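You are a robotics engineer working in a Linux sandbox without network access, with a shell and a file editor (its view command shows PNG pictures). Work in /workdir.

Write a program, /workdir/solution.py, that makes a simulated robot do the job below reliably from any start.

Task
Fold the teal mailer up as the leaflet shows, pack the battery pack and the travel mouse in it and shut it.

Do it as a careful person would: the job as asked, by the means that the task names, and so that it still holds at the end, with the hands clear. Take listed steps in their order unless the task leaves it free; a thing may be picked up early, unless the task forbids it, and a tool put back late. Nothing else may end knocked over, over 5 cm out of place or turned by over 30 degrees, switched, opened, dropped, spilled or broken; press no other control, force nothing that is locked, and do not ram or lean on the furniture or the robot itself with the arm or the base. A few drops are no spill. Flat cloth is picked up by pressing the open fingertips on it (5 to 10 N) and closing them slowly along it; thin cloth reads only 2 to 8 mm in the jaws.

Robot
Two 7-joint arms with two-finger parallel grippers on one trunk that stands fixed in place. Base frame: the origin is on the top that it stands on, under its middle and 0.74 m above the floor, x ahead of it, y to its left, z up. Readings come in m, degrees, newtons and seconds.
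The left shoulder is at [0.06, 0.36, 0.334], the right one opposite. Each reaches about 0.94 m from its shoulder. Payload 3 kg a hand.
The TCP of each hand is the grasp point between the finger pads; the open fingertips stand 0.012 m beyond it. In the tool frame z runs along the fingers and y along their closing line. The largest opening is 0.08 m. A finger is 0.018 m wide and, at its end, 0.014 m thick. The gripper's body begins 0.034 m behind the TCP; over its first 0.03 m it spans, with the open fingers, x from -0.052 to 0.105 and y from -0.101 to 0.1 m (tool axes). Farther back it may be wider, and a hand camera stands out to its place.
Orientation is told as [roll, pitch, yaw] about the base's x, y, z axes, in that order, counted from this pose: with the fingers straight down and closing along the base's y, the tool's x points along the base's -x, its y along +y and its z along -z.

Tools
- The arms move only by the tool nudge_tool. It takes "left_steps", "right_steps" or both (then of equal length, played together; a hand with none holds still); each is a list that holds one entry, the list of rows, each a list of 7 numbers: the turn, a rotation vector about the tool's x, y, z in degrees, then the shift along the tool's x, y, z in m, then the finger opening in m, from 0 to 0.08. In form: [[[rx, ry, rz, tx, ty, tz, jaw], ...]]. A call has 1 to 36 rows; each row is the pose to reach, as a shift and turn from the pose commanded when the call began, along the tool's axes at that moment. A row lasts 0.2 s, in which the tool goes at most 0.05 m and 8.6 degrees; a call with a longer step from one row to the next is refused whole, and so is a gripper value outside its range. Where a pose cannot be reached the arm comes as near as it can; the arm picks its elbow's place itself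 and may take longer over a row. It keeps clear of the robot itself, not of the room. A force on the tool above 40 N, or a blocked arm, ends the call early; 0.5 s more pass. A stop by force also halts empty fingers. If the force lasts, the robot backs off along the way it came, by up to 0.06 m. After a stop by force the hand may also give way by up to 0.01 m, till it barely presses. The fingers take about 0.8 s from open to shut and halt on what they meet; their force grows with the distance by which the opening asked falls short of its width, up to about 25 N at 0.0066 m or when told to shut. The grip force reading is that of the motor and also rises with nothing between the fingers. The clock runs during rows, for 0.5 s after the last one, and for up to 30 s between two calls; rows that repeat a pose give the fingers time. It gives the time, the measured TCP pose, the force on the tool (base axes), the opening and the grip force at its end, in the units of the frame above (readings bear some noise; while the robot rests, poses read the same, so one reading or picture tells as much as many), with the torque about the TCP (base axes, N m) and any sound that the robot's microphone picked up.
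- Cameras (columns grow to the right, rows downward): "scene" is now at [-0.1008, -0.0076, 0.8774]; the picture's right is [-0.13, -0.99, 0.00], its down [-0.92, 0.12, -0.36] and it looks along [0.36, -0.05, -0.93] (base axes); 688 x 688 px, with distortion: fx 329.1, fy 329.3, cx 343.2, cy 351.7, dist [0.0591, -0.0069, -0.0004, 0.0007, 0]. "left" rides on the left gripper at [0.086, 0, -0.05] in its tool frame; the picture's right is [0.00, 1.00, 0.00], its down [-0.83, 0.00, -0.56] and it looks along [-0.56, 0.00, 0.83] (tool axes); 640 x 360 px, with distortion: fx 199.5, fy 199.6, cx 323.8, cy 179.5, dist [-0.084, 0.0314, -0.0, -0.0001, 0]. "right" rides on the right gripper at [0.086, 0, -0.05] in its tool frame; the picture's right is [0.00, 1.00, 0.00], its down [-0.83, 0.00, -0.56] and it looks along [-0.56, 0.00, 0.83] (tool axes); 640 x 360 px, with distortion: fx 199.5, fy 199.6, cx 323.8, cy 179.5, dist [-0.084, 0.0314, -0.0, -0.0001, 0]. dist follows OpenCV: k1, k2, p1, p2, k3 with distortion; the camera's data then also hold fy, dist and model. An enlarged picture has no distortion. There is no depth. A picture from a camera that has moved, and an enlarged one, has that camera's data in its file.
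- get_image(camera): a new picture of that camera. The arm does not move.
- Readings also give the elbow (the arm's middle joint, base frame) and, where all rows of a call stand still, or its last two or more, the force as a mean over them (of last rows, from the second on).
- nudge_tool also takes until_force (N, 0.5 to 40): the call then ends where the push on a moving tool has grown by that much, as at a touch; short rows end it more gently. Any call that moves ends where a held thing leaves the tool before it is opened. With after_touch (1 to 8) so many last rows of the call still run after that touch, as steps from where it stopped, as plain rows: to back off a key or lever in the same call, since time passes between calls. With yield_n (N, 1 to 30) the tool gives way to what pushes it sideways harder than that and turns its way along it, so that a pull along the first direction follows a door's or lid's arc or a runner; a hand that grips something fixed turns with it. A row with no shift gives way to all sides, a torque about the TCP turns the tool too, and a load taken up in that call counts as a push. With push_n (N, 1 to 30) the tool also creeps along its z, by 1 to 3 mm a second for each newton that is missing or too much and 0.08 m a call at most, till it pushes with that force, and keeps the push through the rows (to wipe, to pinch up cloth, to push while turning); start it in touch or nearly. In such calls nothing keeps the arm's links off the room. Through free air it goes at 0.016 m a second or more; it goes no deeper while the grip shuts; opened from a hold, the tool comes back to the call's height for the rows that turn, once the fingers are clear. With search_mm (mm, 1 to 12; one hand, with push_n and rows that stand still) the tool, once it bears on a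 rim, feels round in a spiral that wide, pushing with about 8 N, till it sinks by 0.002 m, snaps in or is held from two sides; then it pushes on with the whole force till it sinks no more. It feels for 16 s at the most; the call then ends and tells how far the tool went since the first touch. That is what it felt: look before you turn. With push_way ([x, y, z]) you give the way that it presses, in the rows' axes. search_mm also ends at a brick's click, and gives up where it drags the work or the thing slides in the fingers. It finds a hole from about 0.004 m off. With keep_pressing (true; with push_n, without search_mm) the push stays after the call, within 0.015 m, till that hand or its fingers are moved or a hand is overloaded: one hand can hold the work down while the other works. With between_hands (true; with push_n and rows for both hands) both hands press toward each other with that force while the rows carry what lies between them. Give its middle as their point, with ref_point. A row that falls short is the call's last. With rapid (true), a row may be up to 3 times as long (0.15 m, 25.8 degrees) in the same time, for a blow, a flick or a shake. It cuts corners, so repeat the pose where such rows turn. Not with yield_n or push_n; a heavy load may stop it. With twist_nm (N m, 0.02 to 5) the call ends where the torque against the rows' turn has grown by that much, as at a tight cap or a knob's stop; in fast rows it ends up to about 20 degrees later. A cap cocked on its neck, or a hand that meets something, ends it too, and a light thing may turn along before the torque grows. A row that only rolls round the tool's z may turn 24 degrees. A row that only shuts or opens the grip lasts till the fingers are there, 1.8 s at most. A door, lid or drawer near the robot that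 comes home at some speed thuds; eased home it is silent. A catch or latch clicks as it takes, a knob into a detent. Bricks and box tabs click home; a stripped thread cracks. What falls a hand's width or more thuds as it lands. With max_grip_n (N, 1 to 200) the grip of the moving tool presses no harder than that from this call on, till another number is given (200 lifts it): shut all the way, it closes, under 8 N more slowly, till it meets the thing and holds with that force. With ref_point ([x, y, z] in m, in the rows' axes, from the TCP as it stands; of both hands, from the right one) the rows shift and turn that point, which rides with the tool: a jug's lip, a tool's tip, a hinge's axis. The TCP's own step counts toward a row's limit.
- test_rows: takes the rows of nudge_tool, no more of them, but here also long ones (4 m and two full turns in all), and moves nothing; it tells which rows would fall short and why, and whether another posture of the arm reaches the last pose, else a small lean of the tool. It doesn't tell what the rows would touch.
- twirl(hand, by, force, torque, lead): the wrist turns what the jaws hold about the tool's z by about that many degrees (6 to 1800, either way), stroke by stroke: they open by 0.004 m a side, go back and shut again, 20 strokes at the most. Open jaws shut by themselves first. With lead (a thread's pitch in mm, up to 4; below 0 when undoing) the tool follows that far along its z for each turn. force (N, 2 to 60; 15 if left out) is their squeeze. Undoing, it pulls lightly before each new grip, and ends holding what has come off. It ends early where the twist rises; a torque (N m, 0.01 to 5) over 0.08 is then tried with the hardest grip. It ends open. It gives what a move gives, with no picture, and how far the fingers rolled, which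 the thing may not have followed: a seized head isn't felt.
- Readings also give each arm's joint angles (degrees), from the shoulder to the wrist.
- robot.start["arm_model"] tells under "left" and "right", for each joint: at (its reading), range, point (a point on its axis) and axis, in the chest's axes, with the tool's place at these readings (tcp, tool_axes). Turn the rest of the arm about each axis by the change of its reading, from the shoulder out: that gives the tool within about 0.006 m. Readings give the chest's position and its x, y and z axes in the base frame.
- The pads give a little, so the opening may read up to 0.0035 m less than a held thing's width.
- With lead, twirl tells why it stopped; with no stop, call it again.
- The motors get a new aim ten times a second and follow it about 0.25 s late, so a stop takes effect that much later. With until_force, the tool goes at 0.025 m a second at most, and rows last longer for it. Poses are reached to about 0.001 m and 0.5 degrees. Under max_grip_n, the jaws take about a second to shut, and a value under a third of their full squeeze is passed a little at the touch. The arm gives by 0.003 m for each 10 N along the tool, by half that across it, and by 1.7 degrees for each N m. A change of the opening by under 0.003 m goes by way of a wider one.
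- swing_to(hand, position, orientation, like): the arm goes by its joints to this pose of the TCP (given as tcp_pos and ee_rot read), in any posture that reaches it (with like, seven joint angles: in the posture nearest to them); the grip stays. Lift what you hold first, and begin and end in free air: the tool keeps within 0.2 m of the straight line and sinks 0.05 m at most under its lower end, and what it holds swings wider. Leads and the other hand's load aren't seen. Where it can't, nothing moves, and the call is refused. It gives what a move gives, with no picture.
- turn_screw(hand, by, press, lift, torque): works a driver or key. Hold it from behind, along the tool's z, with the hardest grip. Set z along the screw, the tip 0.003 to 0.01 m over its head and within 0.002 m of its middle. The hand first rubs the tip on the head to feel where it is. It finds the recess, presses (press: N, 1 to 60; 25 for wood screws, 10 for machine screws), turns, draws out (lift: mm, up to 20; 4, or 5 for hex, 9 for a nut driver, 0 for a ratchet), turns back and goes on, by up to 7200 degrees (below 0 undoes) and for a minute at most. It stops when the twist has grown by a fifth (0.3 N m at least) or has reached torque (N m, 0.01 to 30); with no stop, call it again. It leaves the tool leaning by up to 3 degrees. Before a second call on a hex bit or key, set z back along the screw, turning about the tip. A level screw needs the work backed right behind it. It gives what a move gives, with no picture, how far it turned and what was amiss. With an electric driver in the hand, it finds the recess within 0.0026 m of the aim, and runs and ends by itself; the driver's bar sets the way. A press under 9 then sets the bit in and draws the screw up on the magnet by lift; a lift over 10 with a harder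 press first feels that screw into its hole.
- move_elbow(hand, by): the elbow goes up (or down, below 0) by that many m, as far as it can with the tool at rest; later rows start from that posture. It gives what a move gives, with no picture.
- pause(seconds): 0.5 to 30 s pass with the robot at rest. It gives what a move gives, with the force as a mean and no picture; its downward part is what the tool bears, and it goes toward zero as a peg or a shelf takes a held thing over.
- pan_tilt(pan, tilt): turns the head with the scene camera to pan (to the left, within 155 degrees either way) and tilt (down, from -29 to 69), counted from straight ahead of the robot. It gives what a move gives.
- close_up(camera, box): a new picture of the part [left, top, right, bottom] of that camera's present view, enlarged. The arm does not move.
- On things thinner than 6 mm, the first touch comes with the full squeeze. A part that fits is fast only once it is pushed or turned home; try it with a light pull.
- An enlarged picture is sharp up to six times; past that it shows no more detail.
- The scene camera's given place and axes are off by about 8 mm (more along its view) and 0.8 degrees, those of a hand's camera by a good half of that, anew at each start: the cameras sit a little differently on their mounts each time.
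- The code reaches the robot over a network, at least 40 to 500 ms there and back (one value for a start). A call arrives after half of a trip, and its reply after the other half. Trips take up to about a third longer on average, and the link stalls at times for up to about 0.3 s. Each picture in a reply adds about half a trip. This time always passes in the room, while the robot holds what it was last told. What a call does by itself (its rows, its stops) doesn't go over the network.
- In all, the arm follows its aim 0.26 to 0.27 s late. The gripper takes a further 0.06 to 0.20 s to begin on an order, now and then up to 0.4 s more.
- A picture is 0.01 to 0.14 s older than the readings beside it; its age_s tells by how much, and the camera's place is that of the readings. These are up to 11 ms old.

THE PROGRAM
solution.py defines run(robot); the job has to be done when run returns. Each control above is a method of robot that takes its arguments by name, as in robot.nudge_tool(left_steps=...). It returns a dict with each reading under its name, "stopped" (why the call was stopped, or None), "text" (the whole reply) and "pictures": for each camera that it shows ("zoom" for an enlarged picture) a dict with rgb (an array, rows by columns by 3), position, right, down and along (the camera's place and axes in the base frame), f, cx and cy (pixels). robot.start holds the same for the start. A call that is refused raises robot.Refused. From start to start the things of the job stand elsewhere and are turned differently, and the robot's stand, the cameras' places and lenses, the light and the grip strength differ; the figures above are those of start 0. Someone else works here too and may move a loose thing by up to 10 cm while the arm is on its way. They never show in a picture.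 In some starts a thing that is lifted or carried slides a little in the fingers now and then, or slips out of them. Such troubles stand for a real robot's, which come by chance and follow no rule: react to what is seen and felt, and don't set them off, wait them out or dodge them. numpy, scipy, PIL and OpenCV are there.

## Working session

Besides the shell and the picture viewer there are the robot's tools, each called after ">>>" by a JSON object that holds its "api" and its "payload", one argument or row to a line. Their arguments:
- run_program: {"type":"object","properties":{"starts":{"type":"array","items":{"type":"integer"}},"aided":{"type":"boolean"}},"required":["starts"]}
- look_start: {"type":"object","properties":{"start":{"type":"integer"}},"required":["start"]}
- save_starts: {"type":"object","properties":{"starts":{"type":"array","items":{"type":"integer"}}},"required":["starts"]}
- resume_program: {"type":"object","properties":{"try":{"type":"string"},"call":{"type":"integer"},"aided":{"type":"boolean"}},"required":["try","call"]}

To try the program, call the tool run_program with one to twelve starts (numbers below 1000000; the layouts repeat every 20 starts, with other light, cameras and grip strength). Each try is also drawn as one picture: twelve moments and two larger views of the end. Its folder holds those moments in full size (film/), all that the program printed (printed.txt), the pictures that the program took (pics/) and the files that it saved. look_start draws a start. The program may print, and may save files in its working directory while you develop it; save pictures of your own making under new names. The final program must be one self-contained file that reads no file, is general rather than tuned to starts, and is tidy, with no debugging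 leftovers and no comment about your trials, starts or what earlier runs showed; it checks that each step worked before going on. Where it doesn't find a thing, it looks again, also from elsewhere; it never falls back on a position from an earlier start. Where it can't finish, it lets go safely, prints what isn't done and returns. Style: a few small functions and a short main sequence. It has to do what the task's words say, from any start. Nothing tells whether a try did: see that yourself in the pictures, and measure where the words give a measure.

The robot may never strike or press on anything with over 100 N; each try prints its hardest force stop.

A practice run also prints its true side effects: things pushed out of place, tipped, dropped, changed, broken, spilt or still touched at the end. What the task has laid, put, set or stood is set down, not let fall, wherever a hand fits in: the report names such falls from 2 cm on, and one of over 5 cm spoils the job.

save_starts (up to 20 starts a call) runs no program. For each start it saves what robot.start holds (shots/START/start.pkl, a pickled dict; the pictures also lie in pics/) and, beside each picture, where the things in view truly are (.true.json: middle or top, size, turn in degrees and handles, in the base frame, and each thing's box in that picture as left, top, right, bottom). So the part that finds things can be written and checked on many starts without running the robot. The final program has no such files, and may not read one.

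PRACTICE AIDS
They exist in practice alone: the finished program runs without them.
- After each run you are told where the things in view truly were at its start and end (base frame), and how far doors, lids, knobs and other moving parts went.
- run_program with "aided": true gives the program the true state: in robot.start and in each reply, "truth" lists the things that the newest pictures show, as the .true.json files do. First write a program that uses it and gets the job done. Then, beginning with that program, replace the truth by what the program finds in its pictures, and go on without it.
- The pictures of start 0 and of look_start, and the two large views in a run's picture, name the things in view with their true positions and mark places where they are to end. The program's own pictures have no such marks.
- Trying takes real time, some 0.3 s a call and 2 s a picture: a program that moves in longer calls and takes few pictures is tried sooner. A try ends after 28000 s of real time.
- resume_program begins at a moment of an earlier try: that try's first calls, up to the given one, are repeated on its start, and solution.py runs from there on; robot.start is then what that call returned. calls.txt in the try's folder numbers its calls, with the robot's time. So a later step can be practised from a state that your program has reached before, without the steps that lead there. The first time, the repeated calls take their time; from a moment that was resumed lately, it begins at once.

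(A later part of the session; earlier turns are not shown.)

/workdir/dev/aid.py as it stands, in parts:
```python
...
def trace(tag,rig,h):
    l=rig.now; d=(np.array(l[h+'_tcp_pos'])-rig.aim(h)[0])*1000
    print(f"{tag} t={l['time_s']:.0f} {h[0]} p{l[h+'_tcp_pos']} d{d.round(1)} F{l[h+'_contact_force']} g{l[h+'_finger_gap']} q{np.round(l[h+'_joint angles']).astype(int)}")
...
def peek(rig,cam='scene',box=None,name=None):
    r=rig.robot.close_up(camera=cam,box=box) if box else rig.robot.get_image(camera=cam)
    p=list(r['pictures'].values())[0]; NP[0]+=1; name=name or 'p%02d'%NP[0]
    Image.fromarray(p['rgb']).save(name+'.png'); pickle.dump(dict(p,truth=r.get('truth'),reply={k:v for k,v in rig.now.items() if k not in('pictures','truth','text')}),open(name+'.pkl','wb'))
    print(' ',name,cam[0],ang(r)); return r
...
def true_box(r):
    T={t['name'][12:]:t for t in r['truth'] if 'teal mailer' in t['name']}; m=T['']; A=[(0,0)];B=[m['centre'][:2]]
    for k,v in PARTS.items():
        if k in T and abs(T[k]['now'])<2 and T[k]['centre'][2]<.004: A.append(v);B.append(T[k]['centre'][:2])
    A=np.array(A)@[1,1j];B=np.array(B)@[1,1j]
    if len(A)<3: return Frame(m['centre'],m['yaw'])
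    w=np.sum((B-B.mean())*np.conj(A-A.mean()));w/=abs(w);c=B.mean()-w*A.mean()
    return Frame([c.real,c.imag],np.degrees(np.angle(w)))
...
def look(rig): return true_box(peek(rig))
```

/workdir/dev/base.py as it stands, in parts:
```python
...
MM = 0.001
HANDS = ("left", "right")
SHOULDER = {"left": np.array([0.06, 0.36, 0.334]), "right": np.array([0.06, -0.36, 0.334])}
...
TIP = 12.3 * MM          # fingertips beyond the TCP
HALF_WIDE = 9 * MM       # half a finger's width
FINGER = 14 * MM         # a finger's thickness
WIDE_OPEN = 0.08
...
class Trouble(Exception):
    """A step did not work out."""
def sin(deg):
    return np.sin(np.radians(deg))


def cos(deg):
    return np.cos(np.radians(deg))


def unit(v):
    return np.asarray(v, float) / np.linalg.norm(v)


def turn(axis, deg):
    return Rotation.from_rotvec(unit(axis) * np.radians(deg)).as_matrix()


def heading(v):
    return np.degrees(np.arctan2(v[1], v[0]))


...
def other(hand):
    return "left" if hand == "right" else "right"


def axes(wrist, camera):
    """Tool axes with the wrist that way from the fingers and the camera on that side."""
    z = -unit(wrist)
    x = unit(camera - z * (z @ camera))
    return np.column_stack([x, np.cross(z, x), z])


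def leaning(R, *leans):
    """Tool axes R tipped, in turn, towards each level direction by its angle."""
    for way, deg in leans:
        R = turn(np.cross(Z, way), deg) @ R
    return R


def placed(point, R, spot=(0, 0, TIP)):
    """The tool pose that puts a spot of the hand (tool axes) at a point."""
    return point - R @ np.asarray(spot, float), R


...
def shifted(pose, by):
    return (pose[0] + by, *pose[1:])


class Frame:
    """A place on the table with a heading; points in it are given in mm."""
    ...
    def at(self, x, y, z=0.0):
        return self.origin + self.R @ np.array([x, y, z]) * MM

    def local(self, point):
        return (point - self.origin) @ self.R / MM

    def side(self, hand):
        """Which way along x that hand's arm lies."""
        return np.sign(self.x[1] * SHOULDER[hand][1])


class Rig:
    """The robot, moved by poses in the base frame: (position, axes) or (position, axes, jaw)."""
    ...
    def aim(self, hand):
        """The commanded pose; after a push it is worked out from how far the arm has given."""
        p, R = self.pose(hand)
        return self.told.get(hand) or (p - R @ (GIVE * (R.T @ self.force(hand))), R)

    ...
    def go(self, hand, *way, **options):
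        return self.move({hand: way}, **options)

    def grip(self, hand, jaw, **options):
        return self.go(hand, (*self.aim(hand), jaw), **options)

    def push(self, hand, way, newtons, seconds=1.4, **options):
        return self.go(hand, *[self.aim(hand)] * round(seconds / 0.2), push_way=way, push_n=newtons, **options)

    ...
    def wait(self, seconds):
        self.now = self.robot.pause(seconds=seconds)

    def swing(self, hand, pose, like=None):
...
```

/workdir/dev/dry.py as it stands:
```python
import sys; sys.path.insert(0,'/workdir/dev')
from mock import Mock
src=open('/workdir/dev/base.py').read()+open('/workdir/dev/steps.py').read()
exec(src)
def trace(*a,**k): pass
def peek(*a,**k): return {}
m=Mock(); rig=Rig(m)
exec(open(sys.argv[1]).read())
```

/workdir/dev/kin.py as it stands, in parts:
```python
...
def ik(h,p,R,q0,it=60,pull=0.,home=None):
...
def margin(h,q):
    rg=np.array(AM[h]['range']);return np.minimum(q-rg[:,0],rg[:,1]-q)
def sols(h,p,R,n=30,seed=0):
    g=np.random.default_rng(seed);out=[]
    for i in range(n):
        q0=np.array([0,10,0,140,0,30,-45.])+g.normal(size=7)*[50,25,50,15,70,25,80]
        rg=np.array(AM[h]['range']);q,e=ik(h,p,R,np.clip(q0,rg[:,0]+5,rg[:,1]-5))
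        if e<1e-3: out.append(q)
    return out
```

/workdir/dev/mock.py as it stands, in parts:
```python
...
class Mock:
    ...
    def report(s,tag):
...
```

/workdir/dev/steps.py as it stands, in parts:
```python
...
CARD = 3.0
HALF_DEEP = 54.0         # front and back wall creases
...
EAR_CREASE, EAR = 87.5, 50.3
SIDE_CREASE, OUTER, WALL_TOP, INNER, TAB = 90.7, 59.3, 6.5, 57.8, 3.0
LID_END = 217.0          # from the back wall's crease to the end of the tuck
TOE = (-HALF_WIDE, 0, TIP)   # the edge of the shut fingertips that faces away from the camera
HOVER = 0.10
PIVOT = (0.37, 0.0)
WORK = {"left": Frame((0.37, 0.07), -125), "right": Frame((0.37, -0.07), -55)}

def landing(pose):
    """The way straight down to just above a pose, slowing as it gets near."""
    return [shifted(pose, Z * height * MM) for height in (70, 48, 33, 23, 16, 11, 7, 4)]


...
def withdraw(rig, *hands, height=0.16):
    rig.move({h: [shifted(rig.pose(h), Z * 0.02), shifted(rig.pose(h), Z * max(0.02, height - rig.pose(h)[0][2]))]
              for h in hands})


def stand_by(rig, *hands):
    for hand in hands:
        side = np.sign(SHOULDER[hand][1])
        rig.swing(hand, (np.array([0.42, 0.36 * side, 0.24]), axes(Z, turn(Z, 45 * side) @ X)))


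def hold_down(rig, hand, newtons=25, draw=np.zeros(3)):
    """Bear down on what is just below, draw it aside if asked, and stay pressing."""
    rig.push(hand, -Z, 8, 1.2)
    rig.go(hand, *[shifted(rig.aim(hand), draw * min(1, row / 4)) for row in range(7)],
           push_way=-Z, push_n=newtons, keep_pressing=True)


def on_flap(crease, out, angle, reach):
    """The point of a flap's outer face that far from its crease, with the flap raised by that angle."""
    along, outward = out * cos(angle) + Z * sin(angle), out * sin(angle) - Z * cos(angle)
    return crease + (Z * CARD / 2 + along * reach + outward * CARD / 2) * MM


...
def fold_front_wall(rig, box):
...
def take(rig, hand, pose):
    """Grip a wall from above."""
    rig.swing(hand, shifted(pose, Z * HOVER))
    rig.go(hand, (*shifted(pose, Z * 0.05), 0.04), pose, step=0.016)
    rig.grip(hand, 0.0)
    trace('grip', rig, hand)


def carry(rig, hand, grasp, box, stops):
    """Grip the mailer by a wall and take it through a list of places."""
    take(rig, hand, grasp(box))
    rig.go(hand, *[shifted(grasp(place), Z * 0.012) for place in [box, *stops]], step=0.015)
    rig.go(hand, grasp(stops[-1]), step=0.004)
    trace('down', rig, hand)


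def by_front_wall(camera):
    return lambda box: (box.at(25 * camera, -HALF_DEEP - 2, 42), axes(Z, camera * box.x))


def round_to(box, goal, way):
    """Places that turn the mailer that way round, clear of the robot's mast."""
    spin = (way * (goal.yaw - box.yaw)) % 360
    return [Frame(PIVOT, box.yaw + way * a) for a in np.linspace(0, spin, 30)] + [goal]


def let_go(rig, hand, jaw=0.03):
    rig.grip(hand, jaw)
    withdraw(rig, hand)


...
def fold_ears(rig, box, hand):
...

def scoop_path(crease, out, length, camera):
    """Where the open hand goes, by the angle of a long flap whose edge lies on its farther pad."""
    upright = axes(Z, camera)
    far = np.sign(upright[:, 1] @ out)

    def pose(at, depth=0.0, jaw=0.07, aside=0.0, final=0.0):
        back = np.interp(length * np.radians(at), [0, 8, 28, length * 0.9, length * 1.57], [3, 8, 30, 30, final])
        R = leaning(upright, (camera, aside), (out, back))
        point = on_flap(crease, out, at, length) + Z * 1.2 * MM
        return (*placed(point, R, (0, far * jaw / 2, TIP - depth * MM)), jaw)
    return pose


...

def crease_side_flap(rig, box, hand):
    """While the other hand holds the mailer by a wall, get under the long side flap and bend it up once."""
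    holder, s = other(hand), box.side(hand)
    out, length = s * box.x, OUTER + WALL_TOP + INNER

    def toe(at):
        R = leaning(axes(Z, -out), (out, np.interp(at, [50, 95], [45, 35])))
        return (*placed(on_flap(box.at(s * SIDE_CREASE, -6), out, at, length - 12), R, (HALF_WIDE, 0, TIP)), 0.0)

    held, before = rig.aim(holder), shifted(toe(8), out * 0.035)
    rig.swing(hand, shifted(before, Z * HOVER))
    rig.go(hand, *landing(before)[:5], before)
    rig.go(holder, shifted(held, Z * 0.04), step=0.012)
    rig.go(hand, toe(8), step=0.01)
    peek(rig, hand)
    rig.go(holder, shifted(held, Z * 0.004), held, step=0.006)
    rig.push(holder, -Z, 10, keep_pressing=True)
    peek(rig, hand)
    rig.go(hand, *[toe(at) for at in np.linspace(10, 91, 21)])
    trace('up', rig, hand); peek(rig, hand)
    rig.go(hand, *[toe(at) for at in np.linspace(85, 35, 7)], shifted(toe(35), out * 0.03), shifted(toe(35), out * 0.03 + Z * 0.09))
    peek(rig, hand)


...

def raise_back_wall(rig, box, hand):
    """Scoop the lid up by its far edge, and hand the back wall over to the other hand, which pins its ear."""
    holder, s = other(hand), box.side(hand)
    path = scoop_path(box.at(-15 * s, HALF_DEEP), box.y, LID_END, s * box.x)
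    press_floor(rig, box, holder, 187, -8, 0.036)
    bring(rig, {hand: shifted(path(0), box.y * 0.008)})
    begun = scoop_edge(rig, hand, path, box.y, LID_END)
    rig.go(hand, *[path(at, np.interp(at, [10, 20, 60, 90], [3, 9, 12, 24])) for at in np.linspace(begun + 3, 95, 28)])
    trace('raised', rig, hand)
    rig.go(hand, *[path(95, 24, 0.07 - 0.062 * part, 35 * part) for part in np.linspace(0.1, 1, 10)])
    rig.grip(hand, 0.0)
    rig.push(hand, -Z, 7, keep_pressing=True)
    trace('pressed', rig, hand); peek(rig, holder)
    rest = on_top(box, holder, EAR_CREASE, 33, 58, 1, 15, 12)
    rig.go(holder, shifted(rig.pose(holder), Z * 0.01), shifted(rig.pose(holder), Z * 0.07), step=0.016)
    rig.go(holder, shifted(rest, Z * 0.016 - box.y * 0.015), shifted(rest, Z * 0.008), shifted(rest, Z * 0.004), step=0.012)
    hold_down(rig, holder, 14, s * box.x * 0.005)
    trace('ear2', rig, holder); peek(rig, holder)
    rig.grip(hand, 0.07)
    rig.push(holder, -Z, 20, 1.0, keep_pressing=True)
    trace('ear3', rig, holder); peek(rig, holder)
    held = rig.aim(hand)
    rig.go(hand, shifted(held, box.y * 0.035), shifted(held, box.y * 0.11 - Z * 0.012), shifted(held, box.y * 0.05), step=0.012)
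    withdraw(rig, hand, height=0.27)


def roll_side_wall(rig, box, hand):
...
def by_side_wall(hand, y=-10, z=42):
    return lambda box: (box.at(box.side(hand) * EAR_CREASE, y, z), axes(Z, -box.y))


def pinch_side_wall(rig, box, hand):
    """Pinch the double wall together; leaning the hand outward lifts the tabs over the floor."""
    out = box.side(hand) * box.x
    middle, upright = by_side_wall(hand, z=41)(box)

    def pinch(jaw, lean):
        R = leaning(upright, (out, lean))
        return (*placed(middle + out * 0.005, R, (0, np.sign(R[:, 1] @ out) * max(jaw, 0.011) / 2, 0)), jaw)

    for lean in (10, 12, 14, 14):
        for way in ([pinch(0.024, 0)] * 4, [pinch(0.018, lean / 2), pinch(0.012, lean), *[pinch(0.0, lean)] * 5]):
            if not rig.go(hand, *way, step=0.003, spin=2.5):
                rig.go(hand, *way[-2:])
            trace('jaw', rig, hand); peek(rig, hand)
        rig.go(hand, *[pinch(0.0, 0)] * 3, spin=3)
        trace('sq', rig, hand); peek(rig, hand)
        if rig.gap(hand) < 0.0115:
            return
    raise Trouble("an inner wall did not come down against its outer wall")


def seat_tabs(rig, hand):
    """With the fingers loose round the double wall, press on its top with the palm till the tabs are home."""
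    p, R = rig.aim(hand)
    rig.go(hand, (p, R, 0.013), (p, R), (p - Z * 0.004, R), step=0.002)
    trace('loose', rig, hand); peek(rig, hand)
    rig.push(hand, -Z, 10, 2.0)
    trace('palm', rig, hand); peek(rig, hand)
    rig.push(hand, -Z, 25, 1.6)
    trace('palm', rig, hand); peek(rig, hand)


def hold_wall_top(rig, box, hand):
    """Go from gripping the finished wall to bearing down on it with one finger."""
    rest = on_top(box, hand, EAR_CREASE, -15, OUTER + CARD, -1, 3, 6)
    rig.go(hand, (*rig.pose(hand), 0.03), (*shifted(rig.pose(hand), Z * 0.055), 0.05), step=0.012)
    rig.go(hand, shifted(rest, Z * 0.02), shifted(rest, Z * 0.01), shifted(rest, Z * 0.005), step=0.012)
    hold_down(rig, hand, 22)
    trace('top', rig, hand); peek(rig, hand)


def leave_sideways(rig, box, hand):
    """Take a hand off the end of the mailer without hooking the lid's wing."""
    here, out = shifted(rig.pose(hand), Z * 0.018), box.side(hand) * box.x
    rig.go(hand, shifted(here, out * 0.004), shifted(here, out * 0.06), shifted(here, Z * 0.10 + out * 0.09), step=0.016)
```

```bash
cd /workdir; python - <<'E'
s=open('dev/steps.py').read()
s=s.replace('''WORK = {"left": Frame((0.37, 0.07), -125), "right": Frame((0.37, -0.07), -55)}''','''WORK = {"left": Frame((0.37, 0.07), -125), "right": Frame((0.37, -0.07), -55), "middle": Frame((0.37, 0.0), -90)}
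BACK, LID, TUCK = 59.0, 105.0, 53.0
WING_CREASE = 80.0
RIM = OUTER + CARD       # height of the finished side walls''')
a=s.index('def scoop_path'); b=s.index('def crease_side_flap')
s=s[:a]+'''def scoop_path(crease, out, length, camera, free):
    """Where the open hand goes, by the angle of a long flap whose edge lies on its farther pad."""
    upright = axes(Z, camera)
    far = np.sign(upright[:, 1] @ out)

    def pose(at, jaw=0.07, aside=0.0):
        risen = length * np.radians(at)
        back = np.interp(risen, [0, 8, 28, length * 0.9, length * 1.57], [20 if free else 3, 24 if free else 8, 30, 30, 0])
        depth = np.interp(at, [7.5, 10, 20, 60, 90], [7 * free, 3 + 5 * free, 9, 12, 24])
        R = leaning(upright, (camera, aside), (out, back))
        point = on_flap(crease, out, at, length) + Z * 1.2 * MM
        return (*placed(point, R, (0, far * jaw / 2, TIP - depth * MM)), jaw)
    return pose


def scoop_edge(rig, hand, path, out, length, free):
    """Lower the pad beside the flap's edge, press it on and raise the edge by friction."""
    if free:
        rig.go(hand, shifted(path(0), out * 0.008), step=0.003)
    elif not rig.go(hand, shifted(path(0), out * 0.008 - Z * 0.002), step=0.0015, until_force=3):
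        rig.go(hand, shifted(rig.aim(hand), Z * 0.6 * MM))
    rig.push(hand, -out, 5, 2.4)
    trace('push', rig, hand)
    slip = rig.aim(hand)[0] - path(0)[0]
    angles = np.degrees(np.linspace(2, 28, 12) / length)
    rig.go(hand, *[shifted(path(at), slip) for at in angles], push_way=-out, push_n=5)
    trace('lifted', rig, hand); peek(rig, hand)
    return angles[-1]


'''+s[b:]
s=s.replace('def raise_back_wall(rig, box, hand):','def raise_back_wall(rig, box, hand, free):')
s=s.replace("box.y, LID_END, s * box.x)","box.y, LID_END, s * box.x, free)")
s=s.replace("scoop_edge(rig, hand, path, box.y, LID_END)","scoop_edge(rig, hand, path, box.y, LID_END, free)")
s=s.replace("path(at, np.interp(at, [10, 20, 60, 90], [3, 9, 12, 24])) for","path(at) for")
s=s.replace("path(95, 24, 0.07 - 0.062 * part, 35 * part)","path(95, 0.07 - 0.062 * part, 35 * part)")
s=s.replace("for lean in (10, 12, 14, 14):","for lean in (10, 13, 15, 15, 15, 15, 15):")
a=s.index('def seat_tabs'); b=s.index('def hold_wall_top')
s=s[:a]+'''def seat_tabs(rig, hand):
    """Press on the double wall's top with the palm, pinching and easing it, till the tabs click home."""
    p, R = rig.aim(hand)
    rig.go(hand, (p, R, 0.013), (p, R), (p - Z * 0.004, R), step=0.002)
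    rig.push(hand, -Z, 8, 2.0)
    trace('palm', rig, hand); peek(rig, hand)
    for _ in range(3):
        for jaw, squeeze in ((0.0, 8), (0.011, 200)):
            rig.go(hand, *[(*rig.aim(hand), jaw)] * 14, push_way=-Z, push_n=22, max_grip_n=squeeze)
            trace('seat', rig, hand); peek(rig, hand)
        if rig.pose(hand)[0][2] < 0.0287:
            return
    raise Trouble("the tabs of an inner wall did not go into their slots")


'''+s[b:]
s+='''

def by_far_wall(hand):
    """A grip on a finished side wall that leaves room for the lid and its wings."""
    return lambda box: (box.at(box.side(hand) * EAR_CREASE, -31, 45), leaning(axes(Z, -box.y), (-box.y, 15)))


def pack(rig, box, hand, item, width, x, low):
    """Take an item by its long sides and set it down in the mailer, x mm along it."""
    camera = -item.x * np.sign(item.x @ (item.origin - SHOULDER[hand]))
    grasp = placed(item.at(0, 0, low), axes(Z, camera))
    rig.swing(hand, shifted(grasp, Z * HOVER))
    rig.go(hand, (*shifted(grasp, Z * 0.05), WIDE_OPEN), *landing(grasp)[2::2], grasp)
    rig.grip(hand, 0.0)
    trace('item', rig, hand)
    inside = placed(box.at(x, 2, CARD + 9 + low), axes(Z, -box.y))
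    beside = placed(box.at(box.side(hand) * 165, -10, 40 + low), inside[1])
    over = shifted(inside, Z * 0.06)
    rig.go(hand, shifted(grasp, Z * 0.04), beside, shifted(beside, Z * 0.032), over, step=0.02)
    rig.go(hand, shifted(inside, Z * 0.01), inside, step=0.008)
    trace('in', rig, hand); peek(rig, hand)
    rig.grip(hand, width * MM + 0.006)
    rig.go(hand, shifted(inside, Z * 0.08), shifted(inside, Z * 0.08 + box.side(hand) * box.x * 0.12 - box.y * 0.04), step=0.016)


def crease_tuck(rig, box, hand):
    """Grip the tuck's corner from the side and twist it forward about its crease."""
    s = box.side(hand)
    hinge = box.at(48 * s, HALF_DEEP, CARD / 2 + BACK)

    def holding(lid, tuck, jaw=0.0, away=0.0):
        up = turn(box.x, lid + tuck) @ Z
        wrist = s * box.x * sin(50) + up * cos(50)
        point = hinge + (turn(box.x, lid) @ Z * LID + up * 24 + wrist * away) * MM
        return (*placed(point, axes(wrist, up)), jaw)

    rig.swing(hand, holding(0, 0, away=110))
    rig.go(hand, holding(0, 0, WIDE_OPEN, 100), holding(0, 0, WIDE_OPEN, 50), holding(0, 0, WIDE_OPEN), step=0.014)
    rig.grip(hand, 0.0)
    trace('tuck', rig, hand); peek(rig, hand)
    rig.go(hand, *[holding(-at / 10, at) for at in np.linspace(4, 92, 20)])
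    trace('twisted', rig, hand); peek(rig, hand)
    rig.go(hand, *[holding(-at / 15, at) for at in np.linspace(85, 48, 7)])
    rig.grip(hand, 0.03)
    rig.go(hand, holding(-3, 48, 0.03, 100), step=0.016)
    peek(rig, hand)


def fold_wing(rig, box, hand):
    """Push the wing round with one finger, then pinch it against the lid with the other behind."""
    s = box.side(hand)
    out = s * box.x
    R = axes(out * sin(62) + Z * cos(62), Z)
    front = -np.sign(R[:, 1] @ box.y)

    def pushing(at):
        reach, flex = np.interp(at, [0, 70, 100, 170], [34, 42, 34, 27]), np.interp(at, [0, 30, 60, 100], [0, 7, 7, 0])
        x = WING_CREASE + reach * cos(at) + CARD / 2 * sin(at)
        y = HALF_DEEP - reach * sin(at) + CARD / 2 * cos(at) - flex
        pad = y + np.interp(at, [80, 100], [FINGER / MM, 0])
        jaw = max(0.0, np.interp(at, [100, 135], [62, HALF_DEEP + CARD / 2]) - pad) * MM
        return (*placed(box.at(s * x, pad, 128), R, (HALF_WIDE, front * jaw / 2, TIP)), jaw)

    start = shifted(pushing(0), box.y * 0.022)
    rig.swing(hand, shifted(start, out * 0.09 + Z * 0.03))
    rig.go(hand, (*shifted(start, out * 0.07 + Z * 0.02), 0.0), start, step=0.016)
    rig.go(hand, *[pushing(at) for at in np.linspace(0, 90, 16)], step=0.01)
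    trace('wing90', rig, hand); peek(rig, hand)
    if not rig.go(hand, *[pushing(at) for at in np.linspace(94, 170, 20)], *[pushing(170)] * 3):
        rig.go(hand, *[pushing(170)] * 4)
    trace('wing170', rig, hand); peek(rig, hand)
    rig.go(hand, *[pushing(at) for at in np.linspace(160, 100, 7)], shifted(pushing(100), out * 0.1), step=0.016)
    peek(rig, hand)


def shut_lid(rig, box, hand):
    """Straddle the tuck's crease: one fingertip folds the tuck, the other brings the lid down."""
    holder = other(hand)
    s = box.side(holder)
    hinge = box.at(15 * s, HALF_DEEP, CARD / 2 + BACK)

    def on_card(start, angle, reach):
        return start + turn(box.x, angle) @ (Z * reach + box.y * CARD / 2) * MM

    def straddle(lid, tuck, reach=35):
        on_tuck = on_card(hinge + turn(box.x, lid) @ Z * LID * MM, lid + tuck, reach)
        span = on_card(hinge, lid, 57) - on_tuck
        lean = max(np.degrees(np.arctan2(span[2], span @ box.y)), -18)
        jaw = min(np.linalg.norm(span), WIDE_OPEN)
        R = leaning(axes(Z, -s * box.x), (-box.y, lean))
        across = jaw / 2 + np.interp(lid + tuck - lean, [80, 100], [FINGER, 0])
        return (*placed(on_tuck, R, (0, -np.sign(R[:, 1] @ box.y) * across, TIP)), jaw)

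    def pressing(lid):
        R = leaning(axes(Z, -s * box.x), (-box.y, np.interp(lid, [66, 90], [14, -6])))
        return (*placed(on_card(hinge, lid, 57), R, (0, np.sign(R[:, 1] @ box.y) * 0.036, TIP)), 0.072)

    rest = (*placed(box.at(s * 88.5, -12, RIM), axes(s * box.x * sin(75) + Z * cos(75), Z), TOE), 0.0)
    rig.swing(holder, shifted(rest, s * box.x * 0.08 + Z * 0.04))
    rig.go(holder, shifted(rest, s * box.x * 0.04 + Z * 0.015), shifted(rest, Z * 0.01), shifted(rest, Z * 0.004), step=0.01)
    hold_down(rig, holder, 20)
    trace('hold', rig, holder)
    start = shifted(straddle(-8, 44), Z * 0.012)
    rig.swing(hand, shifted(start, Z * 0.07))
    rig.go(hand, shifted(start, Z * 0.06), start, step=0.012)
    peek(rig, holder)
    rig.go(hand, *[straddle(lid, 50 + lid / 6) for lid in np.linspace(0, 48, 17)], step=0.01)
    trace('48', rig, hand); peek(rig, holder)
    rig.go(hand, *[straddle(48 + (tuck - 58) / 18, tuck) for tuck in np.linspace(61, 113, 20)])
    trace('113', rig, hand); peek(rig, holder)
    rig.go(hand, *[straddle(lid, 112, 32) for lid in np.linspace(52, 67, 10)])
    trace('67', rig, hand); peek(rig, holder)
    rig.go(hand, *[pressing(67)] * 3, *[pressing(lid) for lid in np.linspace(68, 78, 6)], step=0.004)
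    trace('78', rig, hand); peek(rig, holder)
    rig.go(holder, shifted(rig.pose(holder), Z * 0.006), shifted(rig.pose(holder), Z * 0.02 + s * box.x * 0.07), step=0.01)
    rig.go(hand, *[pressing(lid) for lid in np.linspace(80, 88, 5)])
    rig.push(hand, -Z, 18, 2.0, keep_pressing=True)
    trace('90', rig, hand); peek(rig, holder)
    rig.wait(25)
    rig.go(hand, shifted(rig.pose(hand), Z * 0.03), step=0.004)
    peek(rig, holder)
    withdraw(rig, hand)
'''
open('dev/steps.py','w').write(s)
E
cat >> dev/aid.py <<'E'
def true_item(r,name):
    t=[t for t in r['truth'] if t['name']==name][0]; print(t); return Frame(t['centre'],t['yaw'])
E
cat > dev/r.py <<'E'
def first(rig):
    stand_by(rig,*HANDS); box=look(rig)
    fold_front_wall(rig,box); stand_by(rig,'left'); r=peek(rig); box=true_box(r)
    if angles(r).get('front wall',0)<80: raise Trouble('fw')
    carry(rig,'right',by_front_wall(-1),box,round_to(box,WORK['right'],-1)); let_go(rig,'right'); stand_by(rig,'right'); box=look(rig)
    fold_ears(rig,box,'right'); withdraw(rig,'left'); stand_by(rig,*HANDS); box=look(rig)
    carry(rig,'right',by_front_wall(1),box,[WORK['left']]); let_go(rig,'right'); box=look(rig)
    fold_ears(rig,box,'left')
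    withdraw(rig,'right'); stand_by(rig,'left'); box=look(rig)
    take(rig,'right',by_front_wall(1)(box))
    crease_side_flap(rig,box,'left'); let_go(rig,'right')
def second(rig):
    box=look(rig)
    raise_back_wall(rig,box,'left',True); box=look(rig)
    roll_side_wall(rig,box,'left'); box=look(rig)
    pinch_side_wall(rig,box,'left'); seat_tabs(rig,'left'); leave_sideways(rig,box,'right')
    stand_by(rig,'right'); box=look(rig)
    rig.go('left',(*shifted(rig.pose('left'),Z*.008),.03)); rig.go('left',by_side_wall('left')(box),step=.012); rig.grip('left',0.0); trace('grip',rig,'left')
    rig.go('left',*[shifted(by_side_wall('left')(p),Z*.012) for p in (box,WORK['middle'])],step=.015)
    rig.go('left',by_side_wall('left')(WORK['middle']),step=.004); box=look(rig)
    crease_side_flap(rig,box,'right'); box=look(rig)
    hold_wall_top(rig,box,'left'); box=look(rig)
    roll_side_wall(rig,box,'right'); box=look(rig); pinch_side_wall(rig,box,'right'); seat_tabs(rig,'right')
    rig.go('right',(*shifted(rig.pose('right'),Z*.008),.03),shifted(rig.pose('right'),Z*.055),step=.012)
    leave_sideways(rig,box,'left'); leave_sideways(rig,box,'right'); stand_by(rig,*HANDS)
def third(rig):
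    for name,width,x,low in (('battery pack',32,33,6.5),('travel mouse',52,-22,9)):
        r=peek(rig); box=true_box(r)
        item=true_item(dict(truth=r['truth']+SEEN),name); hand='left' if item.origin[1]>0 else 'right'
        pack(rig,box,hand,item,width,x,low); stand_by(rig,hand)
def fourth(rig):
    box=look(rig); take(rig,'left',by_far_wall('left')(box))
    crease_tuck(rig,box,'right'); fold_wing(rig,box,'right')
    rig.grip('left',.03); rig.go('left',shifted(rig.pose('left'),Z*.04-box.y*.012),step=.012); leave_sideways(rig,box,'left'); box=look(rig)
    take(rig,'right',by_far_wall('right')(box)); fold_wing(rig,box,'left')
    rig.grip('right',.03); rig.go('right',shifted(rig.pose('right'),Z*.04-box.y*.012),step=.012); leave_sideways(rig,box,'right')
def fifth(rig):
    box=look(rig); shut_lid(rig,box,'right'); stand_by(rig,*HANDS); peek(rig)
SEEN=[]
E
cp dev/r.py dev/parts.py
cat > dev/d1.py <<'E'
box=WORK['middle']; stand_by(rig,*HANDS)
rig.swing('left',by_side_wall('left')(box)); m.report('carry')
crease_side_flap(rig,box,'right'); m.report('crease')
hold_wall_top(rig,box,'left'); m.report('top')
roll_side_wall(rig,box,'right'); pinch_side_wall(rig,box,'right'); m.report('roll')
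leave_sideways(rig,box,'left'); leave_sideways(rig,box,'right'); stand_by(rig,*HANDS); m.report('-')
pack(rig,box,'left',Frame((.272,.32),-108),32,33,6.5); stand_by(rig,'left'); m.report('bat')
pack(rig,box,'right',Frame((.305,-.38),96),52,-22,9); stand_by(rig,'right'); m.report('mouse')
take(rig,'left',by_far_wall('left')(box)); m.report('take')
crease_tuck(rig,box,'right'); m.report('tuck'); fold_wing(rig,box,'right'); m.report('wing')
leave_sideways(rig,box,'left'); take(rig,'right',by_far_wall('right')(box)); fold_wing(rig,box,'left'); m.report('wing')
leave_sideways(rig,box,'right'); shut_lid(rig,box,'right'); m.report('shut')
E
python dev/dry.py dev/d1.py; python - <<'E'
import json
for t in json.load(open('/workdir/shots/1/pics/000_scene.true.json')): 
    if 'mailer ' not in t['name']: print(t)
E
```

```text
carry      t   9 n3 | l err0 q4<160 q5 0..0 q6 10..46 q7 -135..42 ey0.36 | r err0 q4<160 q5 -0..-0 q6 46..46 q7 -135..-135 ey0.36 gap1000
crease     t  29 n11 | l err0 q4<155 q5 0..0 q6 10..16 q7 42..42 ey0.27 | r err0 q4<167 q5 71..95 q6 28..50 q7 6..40 ey0.38 gap72
top        t  37 n15 | l err0 q4<163 q5 0..26 q6 5..19 q7 16..42 ey0.29 gap185
roll       t  60 n23 | r err0 q4<170 q5 -1..88 q6 -0..30 q7 -59..45 ey0.34 gap8
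-          t  73 n27 | l err0 q4<171 q5 0..27 q6 6..46 q7 -135..19 ey0.39 | r err0 q4<165 q5 -1..2 q6 9..46 q7 -135..40 ey0.36 gap29
bat        t  94 n35 | l err145 q4<173 q5 0..156 q6 -32..46 q7 -135..77 ey0.36 gap176
mouse      t 115 n43 | r err113 q4<173 q5 -18..5 q6 -2..46 q7 -135..87 ey0.40 gap179
take       t 121 n46 | l err0 q4<162 q5 -78..-42 q6 -1..17 q7 80..117 ey0.33 gap1000
tuck       t 137 n53 | r err0 q4<171 q5 71..163 q6 32..75 q7 -84..56 ey0.39 gap25
wing       t 156 n58 | r err0 q4<154 q5 74..102 q6 55..63 q7 20..29 ey0.39 gap65
wing       t 183 n67 | l err0 q4<172 q5 -85..102 q6 -12..63 q7 20..118 ey0.42 | r err0 q4<162 q5 -78..-42 q6 -1..17 q7 80..117 ey0.33 gap65
shut       t 252 n84 | l err0 q4<162 q5 60..90 q6 17..64 q7 -1..20 ey0.60 | r err0 q4<172 q5 -86..18 q6 -12..73 q7 -58..118 ey0.42 gap43Traceback (most recent call last):
  File "<stdin>", line 3, in <module>
TypeError: string indices must be integers, not 'str'
```

```bash
cd /workdir; cat dev/kin.py; python - <<'E'
import json,sys
sys.path.insert(0,'dev')
import numpy as np
for k in range(20):
    T={}
    for c in('scene','left','right'):
        j=json.load(open(f'/workdir/shots/{k}/pics/000_{c}.true.json'))
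        for t in (j if isinstance(j,list) else j['things']):
            if 'mailer' not in t['name']: T[t['name']]=t
    print(k,' | '.join(f"{n[:9]} {t.get('centre',t.get('top'))[:2]} {t.get('yaw')}" for n,t in T.items()))
print(T)
E
```

```text
import numpy as np,pickle
from scipy.spatial.transform import Rotation as Rot
AM=pickle.load(open('/workdir/shots/5/start.pkl','rb'))['arm_model']
CH=np.array([0,0,.334])
def rv(v):
    a=np.linalg.norm(v)
    if a<1e-12: return np.eye(3)
    k=v/a;K=np.array([[0,-k[2],k[1]],[k[2],0,-k[0]],[-k[1],k[0],0]]);return np.eye(3)+np.sin(a)*K+(1-np.cos(a))*K@K
def fk(h,q):
    m=AM[h];R=np.eye(3);t=np.zeros(3);P=[];A=[]
    for i in range(7):
        p=np.array(m['point'][i]);a=np.array(m['axis'][i]);a=a/np.linalg.norm(a)
        P.append(R@p+t+CH);A.append(R@a)
        Ri=rv(a*np.radians(q[i]-m['at'][i]));t=R@(p-Ri@p)+t;R=R@Ri
    return R@m['tcp']+t+CH,R@np.array(m['tool_axes']).T,np.array(P),np.array(A)
def ik(h,p,R,q0,it=60,pull=0.,home=None):
    rg=np.array(AM[h]['range']);lo,hi=rg[:,0]+1,rg[:,1]-1;q=np.array(q0,float)
    for k in range(it):
        x,Q,P,A=fk(h,q);e=np.r_[p-x,.3*Rot.from_matrix(R@Q.T).as_rotvec()]
        if np.linalg.norm(e)<2e-4 and (not pull or k>8): break
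        J=np.vstack([np.cross(A,x-P).T,.3*A.T]);n=np.linalg.norm(e);e=e*min(1,.08/n)
        w=np.ones(7)
        for _ in range(3):
            Jw=J*w;G=Jw.T@np.linalg.inv(Jw@Jw.T+1e-5*np.eye(6));d=w*(G@e)
            if pull: z=np.radians(home-q)*pull*w;d+=z-w*(G@(J@z))
            qn=q+np.degrees(d);bad=((qn<lo)|(qn>hi))&(w>0)
            if not bad.any():break
            w[bad]=0
        q=np.clip(qn,lo,hi)
    x,Q,P,A=fk(h,q)
    return q,np.linalg.norm(p-x)+.3*np.linalg.norm(Rot.from_matrix(R@Q.T).as_rotvec())
def margin(h,q):
    rg=np.array(AM[h]['range']);return np.minimum(q-rg[:,0],rg[:,1]-q)
def sols(h,p,R,n=30,seed=0):
    g=np.random.default_rng(seed);out=[]
    for i in range(n):
        q0=np.array([0,10,0,140,0,30,-45.])+g.normal(size=7)*[50,25,50,15,70,25,80]
        rg=np.array(AM[h]['range']);q,e=ik(h,p,R,np.clip(q0,rg[:,0]+5,rg[:,1]-5))
        if e<1e-3: out.append(q)
    return out
0 battery p [0.272, 0.32] -108.0 | travel mo [0.305, -0.38] 96.0
1 battery p [0.143, 0.017] 26.0 | travel mo [0.305, -0.48] 96.0
2 battery p [0.412, 0.182] -168.0 | travel mo [0.305, -0.38] 96.0
3 battery p [0.174, 0.094] 115.0 | travel mo [0.305, -0.48] 96.0
4 battery p [0.199, 0.056] -109.0 | travel mo [0.255, -0.48] 96.0 | blue test [0.04, -0.887] None | blue test [-0.058, -0.929] 90.0 | red track [0.077, -0.593] 173.0 | small whi [0.077, -0.593] 173.0 | white tes [-0.058, -0.977] 90.0 | white tes [0.04, -1.019] None
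5 battery p [0.228, 0.159] 80.0 | travel mo [0.305, -0.38] 96.0
6 battery p [0.279, -0.453] -140.0 | travel mo [0.115, 0.177] -86.0 | keypad le [0.639, -0.19] -90.0
7 battery p [0.344, 0.294] 47.0 | travel mo [0.305, -0.38] 96.0
8 battery p [0.291, 0.206] -37.0 | travel mo [0.305, -0.48] 96.0
9 battery p [0.416, 0.007] -121.0 | travel mo [0.301, -0.479] 95.0
10 battery p [0.289, 0.181] -7.0 | travel mo [0.305, -0.43] 96.0
11 battery p [0.392, 0.258] -176.0 | travel mo [0.287, -0.378] 95.0
12 battery p [0.238, 0.323] -106.0 | travel mo [0.305, -0.38] 96.0
13 battery p [0.352, 0.16] 147.0 | travel mo [0.305, -0.48] 96.0
14 battery p [0.305, -0.357] 94.0 | travel mo [0.238, 0.229] -172.0 | keypad le [0.639, -0.19] -90.0 | trackball [0.639, -0.62] -90.0
15 battery p [0.312, 0.546] 105.0 | travel mo [0.164, -0.145] -160.0
16 battery p [0.313, 0.149] -175.0 | travel mo [0.255, -0.48] 96.0 | blue test [0.04, -0.887] None | blue test [-0.058, -0.929] 90.0 | red track [0.094, -0.55] -147.0 | small whi [0.094, -0.55] -147.0 | white tes [-0.058, -1.061] 90.0 | white tes [0.04, -1.019] None
17 battery p [0.339, 0.166] 170.0 | travel mo [0.305, -0.48] 96.0
18 battery p [0.104, 0.174] -4.0 | travel mo [0.305, -0.38] 96.0
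19 battery p [0.414, 0.239] 117.0 | travel mo [0.249, -0.382] 96.0
{'battery pack': {'name': 'battery pack', 'centre': [0.414, 0.239, 0.008], 'size': [0.054, 0.032, 0.016], 'yaw': 117.0, 'tilt': 0, 'foot_top_z': [0.0, 0.016]}, 'travel mouse': {'name': 'travel mouse', 'centre': [0.249, -0.382, 0.013], 'size': [0.052, 0.087, 0.026], 'yaw': 96.0, 'tilt': 0, 'foot_top_z': [0.0, 0.026]}}
```

```bash
cd /workdir; cat > /tmp/a.py <<'E'
import sys; sys.path.insert(0,'dev')
from kin import *
exec(open('dev/base.py').read())
np.set_printoptions(linewidth=200,suppress=True)
for h,xy,hd in (('right',(.305,-.38),6),('right',(.305,-.48),6),('right',(.255,-.48),6),('right',(.249,-.382),6),('left',(.305,-.38),6),('left',(.249,-.382),6),('left',(.305,-.43),6)):
  for lean in (0,15,30):
    out=unit([xy[0]-.06,xy[1]-SHOULDER[h][1],0]); ax=turn(Z,hd)@X
    if h=='left' and lean: continue
    R=leaning(axes(Z,-ax),(ax,lean)); p=placed(np.array([*xy,.008]),R)[0]
    b=heading(out); m=np.sign(SHOULDER[h][1])
    q,e=ik(h,p,R,[-m*b,20,0,150,0,20,m*(hd-b)],it=150,pull=.02,home=np.array([-m*b,20,0,150,0,20,m*(hd-b)]))
    S=sols(h,p,R,12); S.sort(key=lambda q:-margin(h,q).min())
    print(h,xy,lean,'nat',q.round(),round(e*1e3),'best',[s.round().tolist() for s in S[:1]])
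E
python /tmp/a.py
```

```text
right (0.305, -0.38) 0 nat [ -6.  21.  -2. 167. -10.  -3.  -3.] 76 best [[2.0, 18.0, 11.0, 160.0, 114.0, -4.0, -107.0]]
right (0.305, -0.38) 15 nat [  1.  11.  -6. 170.  -7.  14.  -4.] 0 best [[-89.0, 37.0, 63.0, 163.0, -75.0, 43.0, 42.0]]
right (0.305, -0.38) 30 nat [  1.  15.  -4. 160.  -6.  35.  -3.] 0 best [[-114.0, -32.0, 126.0, 157.0, 41.0, 44.0, -36.0]]
right (0.305, -0.48) 0 nat [-27.  19.  -1. 167.  -7.  -3. -27.] 46 best [[-37.0, 23.0, 24.0, 152.0, 125.0, -11.0, -147.0]]
right (0.305, -0.48) 15 nat [-10.  13. -14. 166. -17.  15. -13.] 0 best [[-139.0, -24.0, 133.0, 164.0, 45.0, 20.0, -56.0]]
right (0.305, -0.48) 30 nat [ -8.  17. -11. 157. -16.  35. -10.] 0 best [[58.0, 44.0, -59.0, 154.0, 47.0, 47.0, -55.0]]
right (0.255, -0.48) 0 nat [-33.  22.  -2. 167. -13.  -3. -29.] 94 best [[-25.0, 19.0, 9.0, 159.0, 132.0, -4.0, -155.0]]
right (0.255, -0.48) 15 nat [-25.  17.  -6. 163.  -7.  18. -30.] 85 best [[50.0, 27.0, -51.0, 169.0, 64.0, 21.0, -72.0]]
right (0.255, -0.48) 30 nat [-10.  14. -14. 164. -23.  30.  -8.] 0 best [[-26.0, 14.0, -1.0, 164.0, -30.0, 32.0, -3.0]]
right (0.249, -0.382) 0 nat [ -7.  27.  -3. 166. -12.  -6.  -4.] 134 best [[11.0, 17.0, -1.0, 163.0, 143.0, 0.0, -139.0]]
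right (0.249, -0.382) 15 nat [ -5.  19.  -2. 163.  -8.  21.  -4.] 105 best [[-18.0, 29.0, 23.0, 151.0, 146.0, -21.0, -149.0]]
right (0.249, -0.382) 30 nat [  1.  12.  -5. 169.  -8.  29.  -2.] 0 best [[84.0, -53.0, -113.0, 162.0, -73.0, 68.0, 41.0]]
left (0.305, -0.38) 0 nat [72. 69. -0. 54.  0. 57. 78.] 0 best [[76.0, 70.0, -8.0, 54.0, 9.0, 57.0, 74.0]]
left (0.249, -0.382) 0 nat [76. 65. -0. 62.  0. 53. 82.] 0 best [[81.0, 65.0, -8.0, 62.0, 9.0, 53.0, 78.0]]
left (0.305, -0.43) 0 nat [71. 80.  3. 34. -4. 63. 80.] 36 best []
```

```bash
cd /workdir; python - <<'E'
s=open('dev/steps.py').read()
s=s.replace("beside = placed(box.at(box.side(hand) * 165, -10, 40 + low), inside[1])","beside = placed(box.at(np.sign(box.local(item.origin)[0]) * 165, -10, 40 + low), inside[1])")
open('dev/steps.py','w').write(s)
s=open('dev/parts.py').read()
s=s.replace("item=true_item(dict(truth=r['truth']+SEEN),name); hand='left' if item.origin[1]>0 else 'right'","item=true_item(dict(truth=r['truth']+SEEN),name); item=Frame(item.origin,item.yaw+90*(width>40))\n        hand=min(HANDS,key=lambda h:(lambda d:d+(d<.33))(np.linalg.norm((item.origin-SHOULDER[h])[:2])))")
open('dev/parts.py','w').write(s)
E
cat > dev/mk.sh <<'E'
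cd /workdir; cat dev/base.py dev/steps.py dev/aid.py dev/parts.py dev/r.py > solution.py; python -c "import ast;ast.parse(open('solution.py').read())"
E
cat > dev/r.py <<'E'
def run(robot):
    rig=Rig(robot); SEEN.extend(robot.start['truth'])
    try:
        for f in (first,second,third,fourth,fifth): print('==',f.__name__,rig.now['time_s']); f(rig)
    except (Trouble,robot.Refused) as e: print('ERR',repr(e)); peek(rig)
E
sh dev/mk.sh; cat > dev/d1.py <<'E'
box=WORK['middle']; stand_by(rig,*HANDS)
pack(rig,box,'right',Frame((.272,.32),-108),32,33,6.5); stand_by(rig,'right'); m.report('bat')
pack(rig,box,'left',Frame((.305,-.38),6),52,-22,9); stand_by(rig,'left'); m.report('mouse')
box=WORK['left']; raise_back_wall(rig,box,'left',True); m.report('bw')
E
python dev/dry.py dev/d1.py
```

```text
bat        t  27 n10 | l err0 q4<160 q5 0..0 q6 46..46 q7 -135..-135 ey0.36 | r err0 q4<167 q5 -1..12 q6 13..50 q7 -135..54 ey0.36 gap51
mouse      t  48 n18 | l err0 q4<166 q5 -1..1 q6 14..63 q7 -135..78 ey0.36 gap2
bw         t  98 n39 | l err0 q4<149 q5 0..48 q6 39..92 q7 -125..-80 ey0.34 | r err0 q4<166 q5 -86..-0 q6 -0..19 q7 -90..-17 ey0.32 gap23
```

```bash
cd /workdir; cp dev/r.py dev/r_full.py; cat > dev/r.py <<'E'
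def run(robot):
    rig=Rig(robot); SEEN.extend(robot.start['truth']); box=WORK['middle']
    stand_by(rig,*HANDS)
    for name,width,x,low in (('travel mouse',52,-22,9),('battery pack',32,33,6.5)):
        item=true_item(dict(truth=SEEN),name); item=Frame(item.origin,item.yaw+90*(width>40))
        hand='left' if item.origin[1]>0 else 'right'
        camera = -item.x * np.sign(item.x @ (item.origin - SHOULDER[hand]))
        for c in (camera,-camera):
            grasp = placed(item.at(0, 0, low), axes(Z, c))
            try: rig.swing(hand, shifted(grasp, Z * HOVER)); break
            except robot.Refused as e: print('REF',e)
        trace('hover',rig,hand); peek(rig)
        rig.go(hand, (*shifted(grasp, Z * 0.05), WIDE_OPEN), *landing(grasp)[2::2], grasp); trace('down',rig,hand)
        rig.grip(hand, 0.0); trace('item', rig, hand)
        beside = placed(box.at(np.sign(box.local(item.origin)[0]) * 165, -10, 40 + low), axes(Z,-box.y))
        rig.go(hand, shifted(grasp, Z * 0.04), beside, shifted(beside, Z * 0.032), step=0.02); trace('beside',rig,hand)
        rig.go(hand, placed(box.at(x, 2, 72 + low), axes(Z, -box.y)),step=.02); trace('over',rig,hand); peek(rig)
        rig.go(hand, beside, placed(np.array([.4,.3*np.sign(item.origin[1]),low+.5])*[1,1,MM],beside[1]),step=.015); rig.grip(hand,.08); withdraw(rig,hand); stand_by(rig,hand)
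E
sh dev/mk.sh
```

```text
(no output)
```

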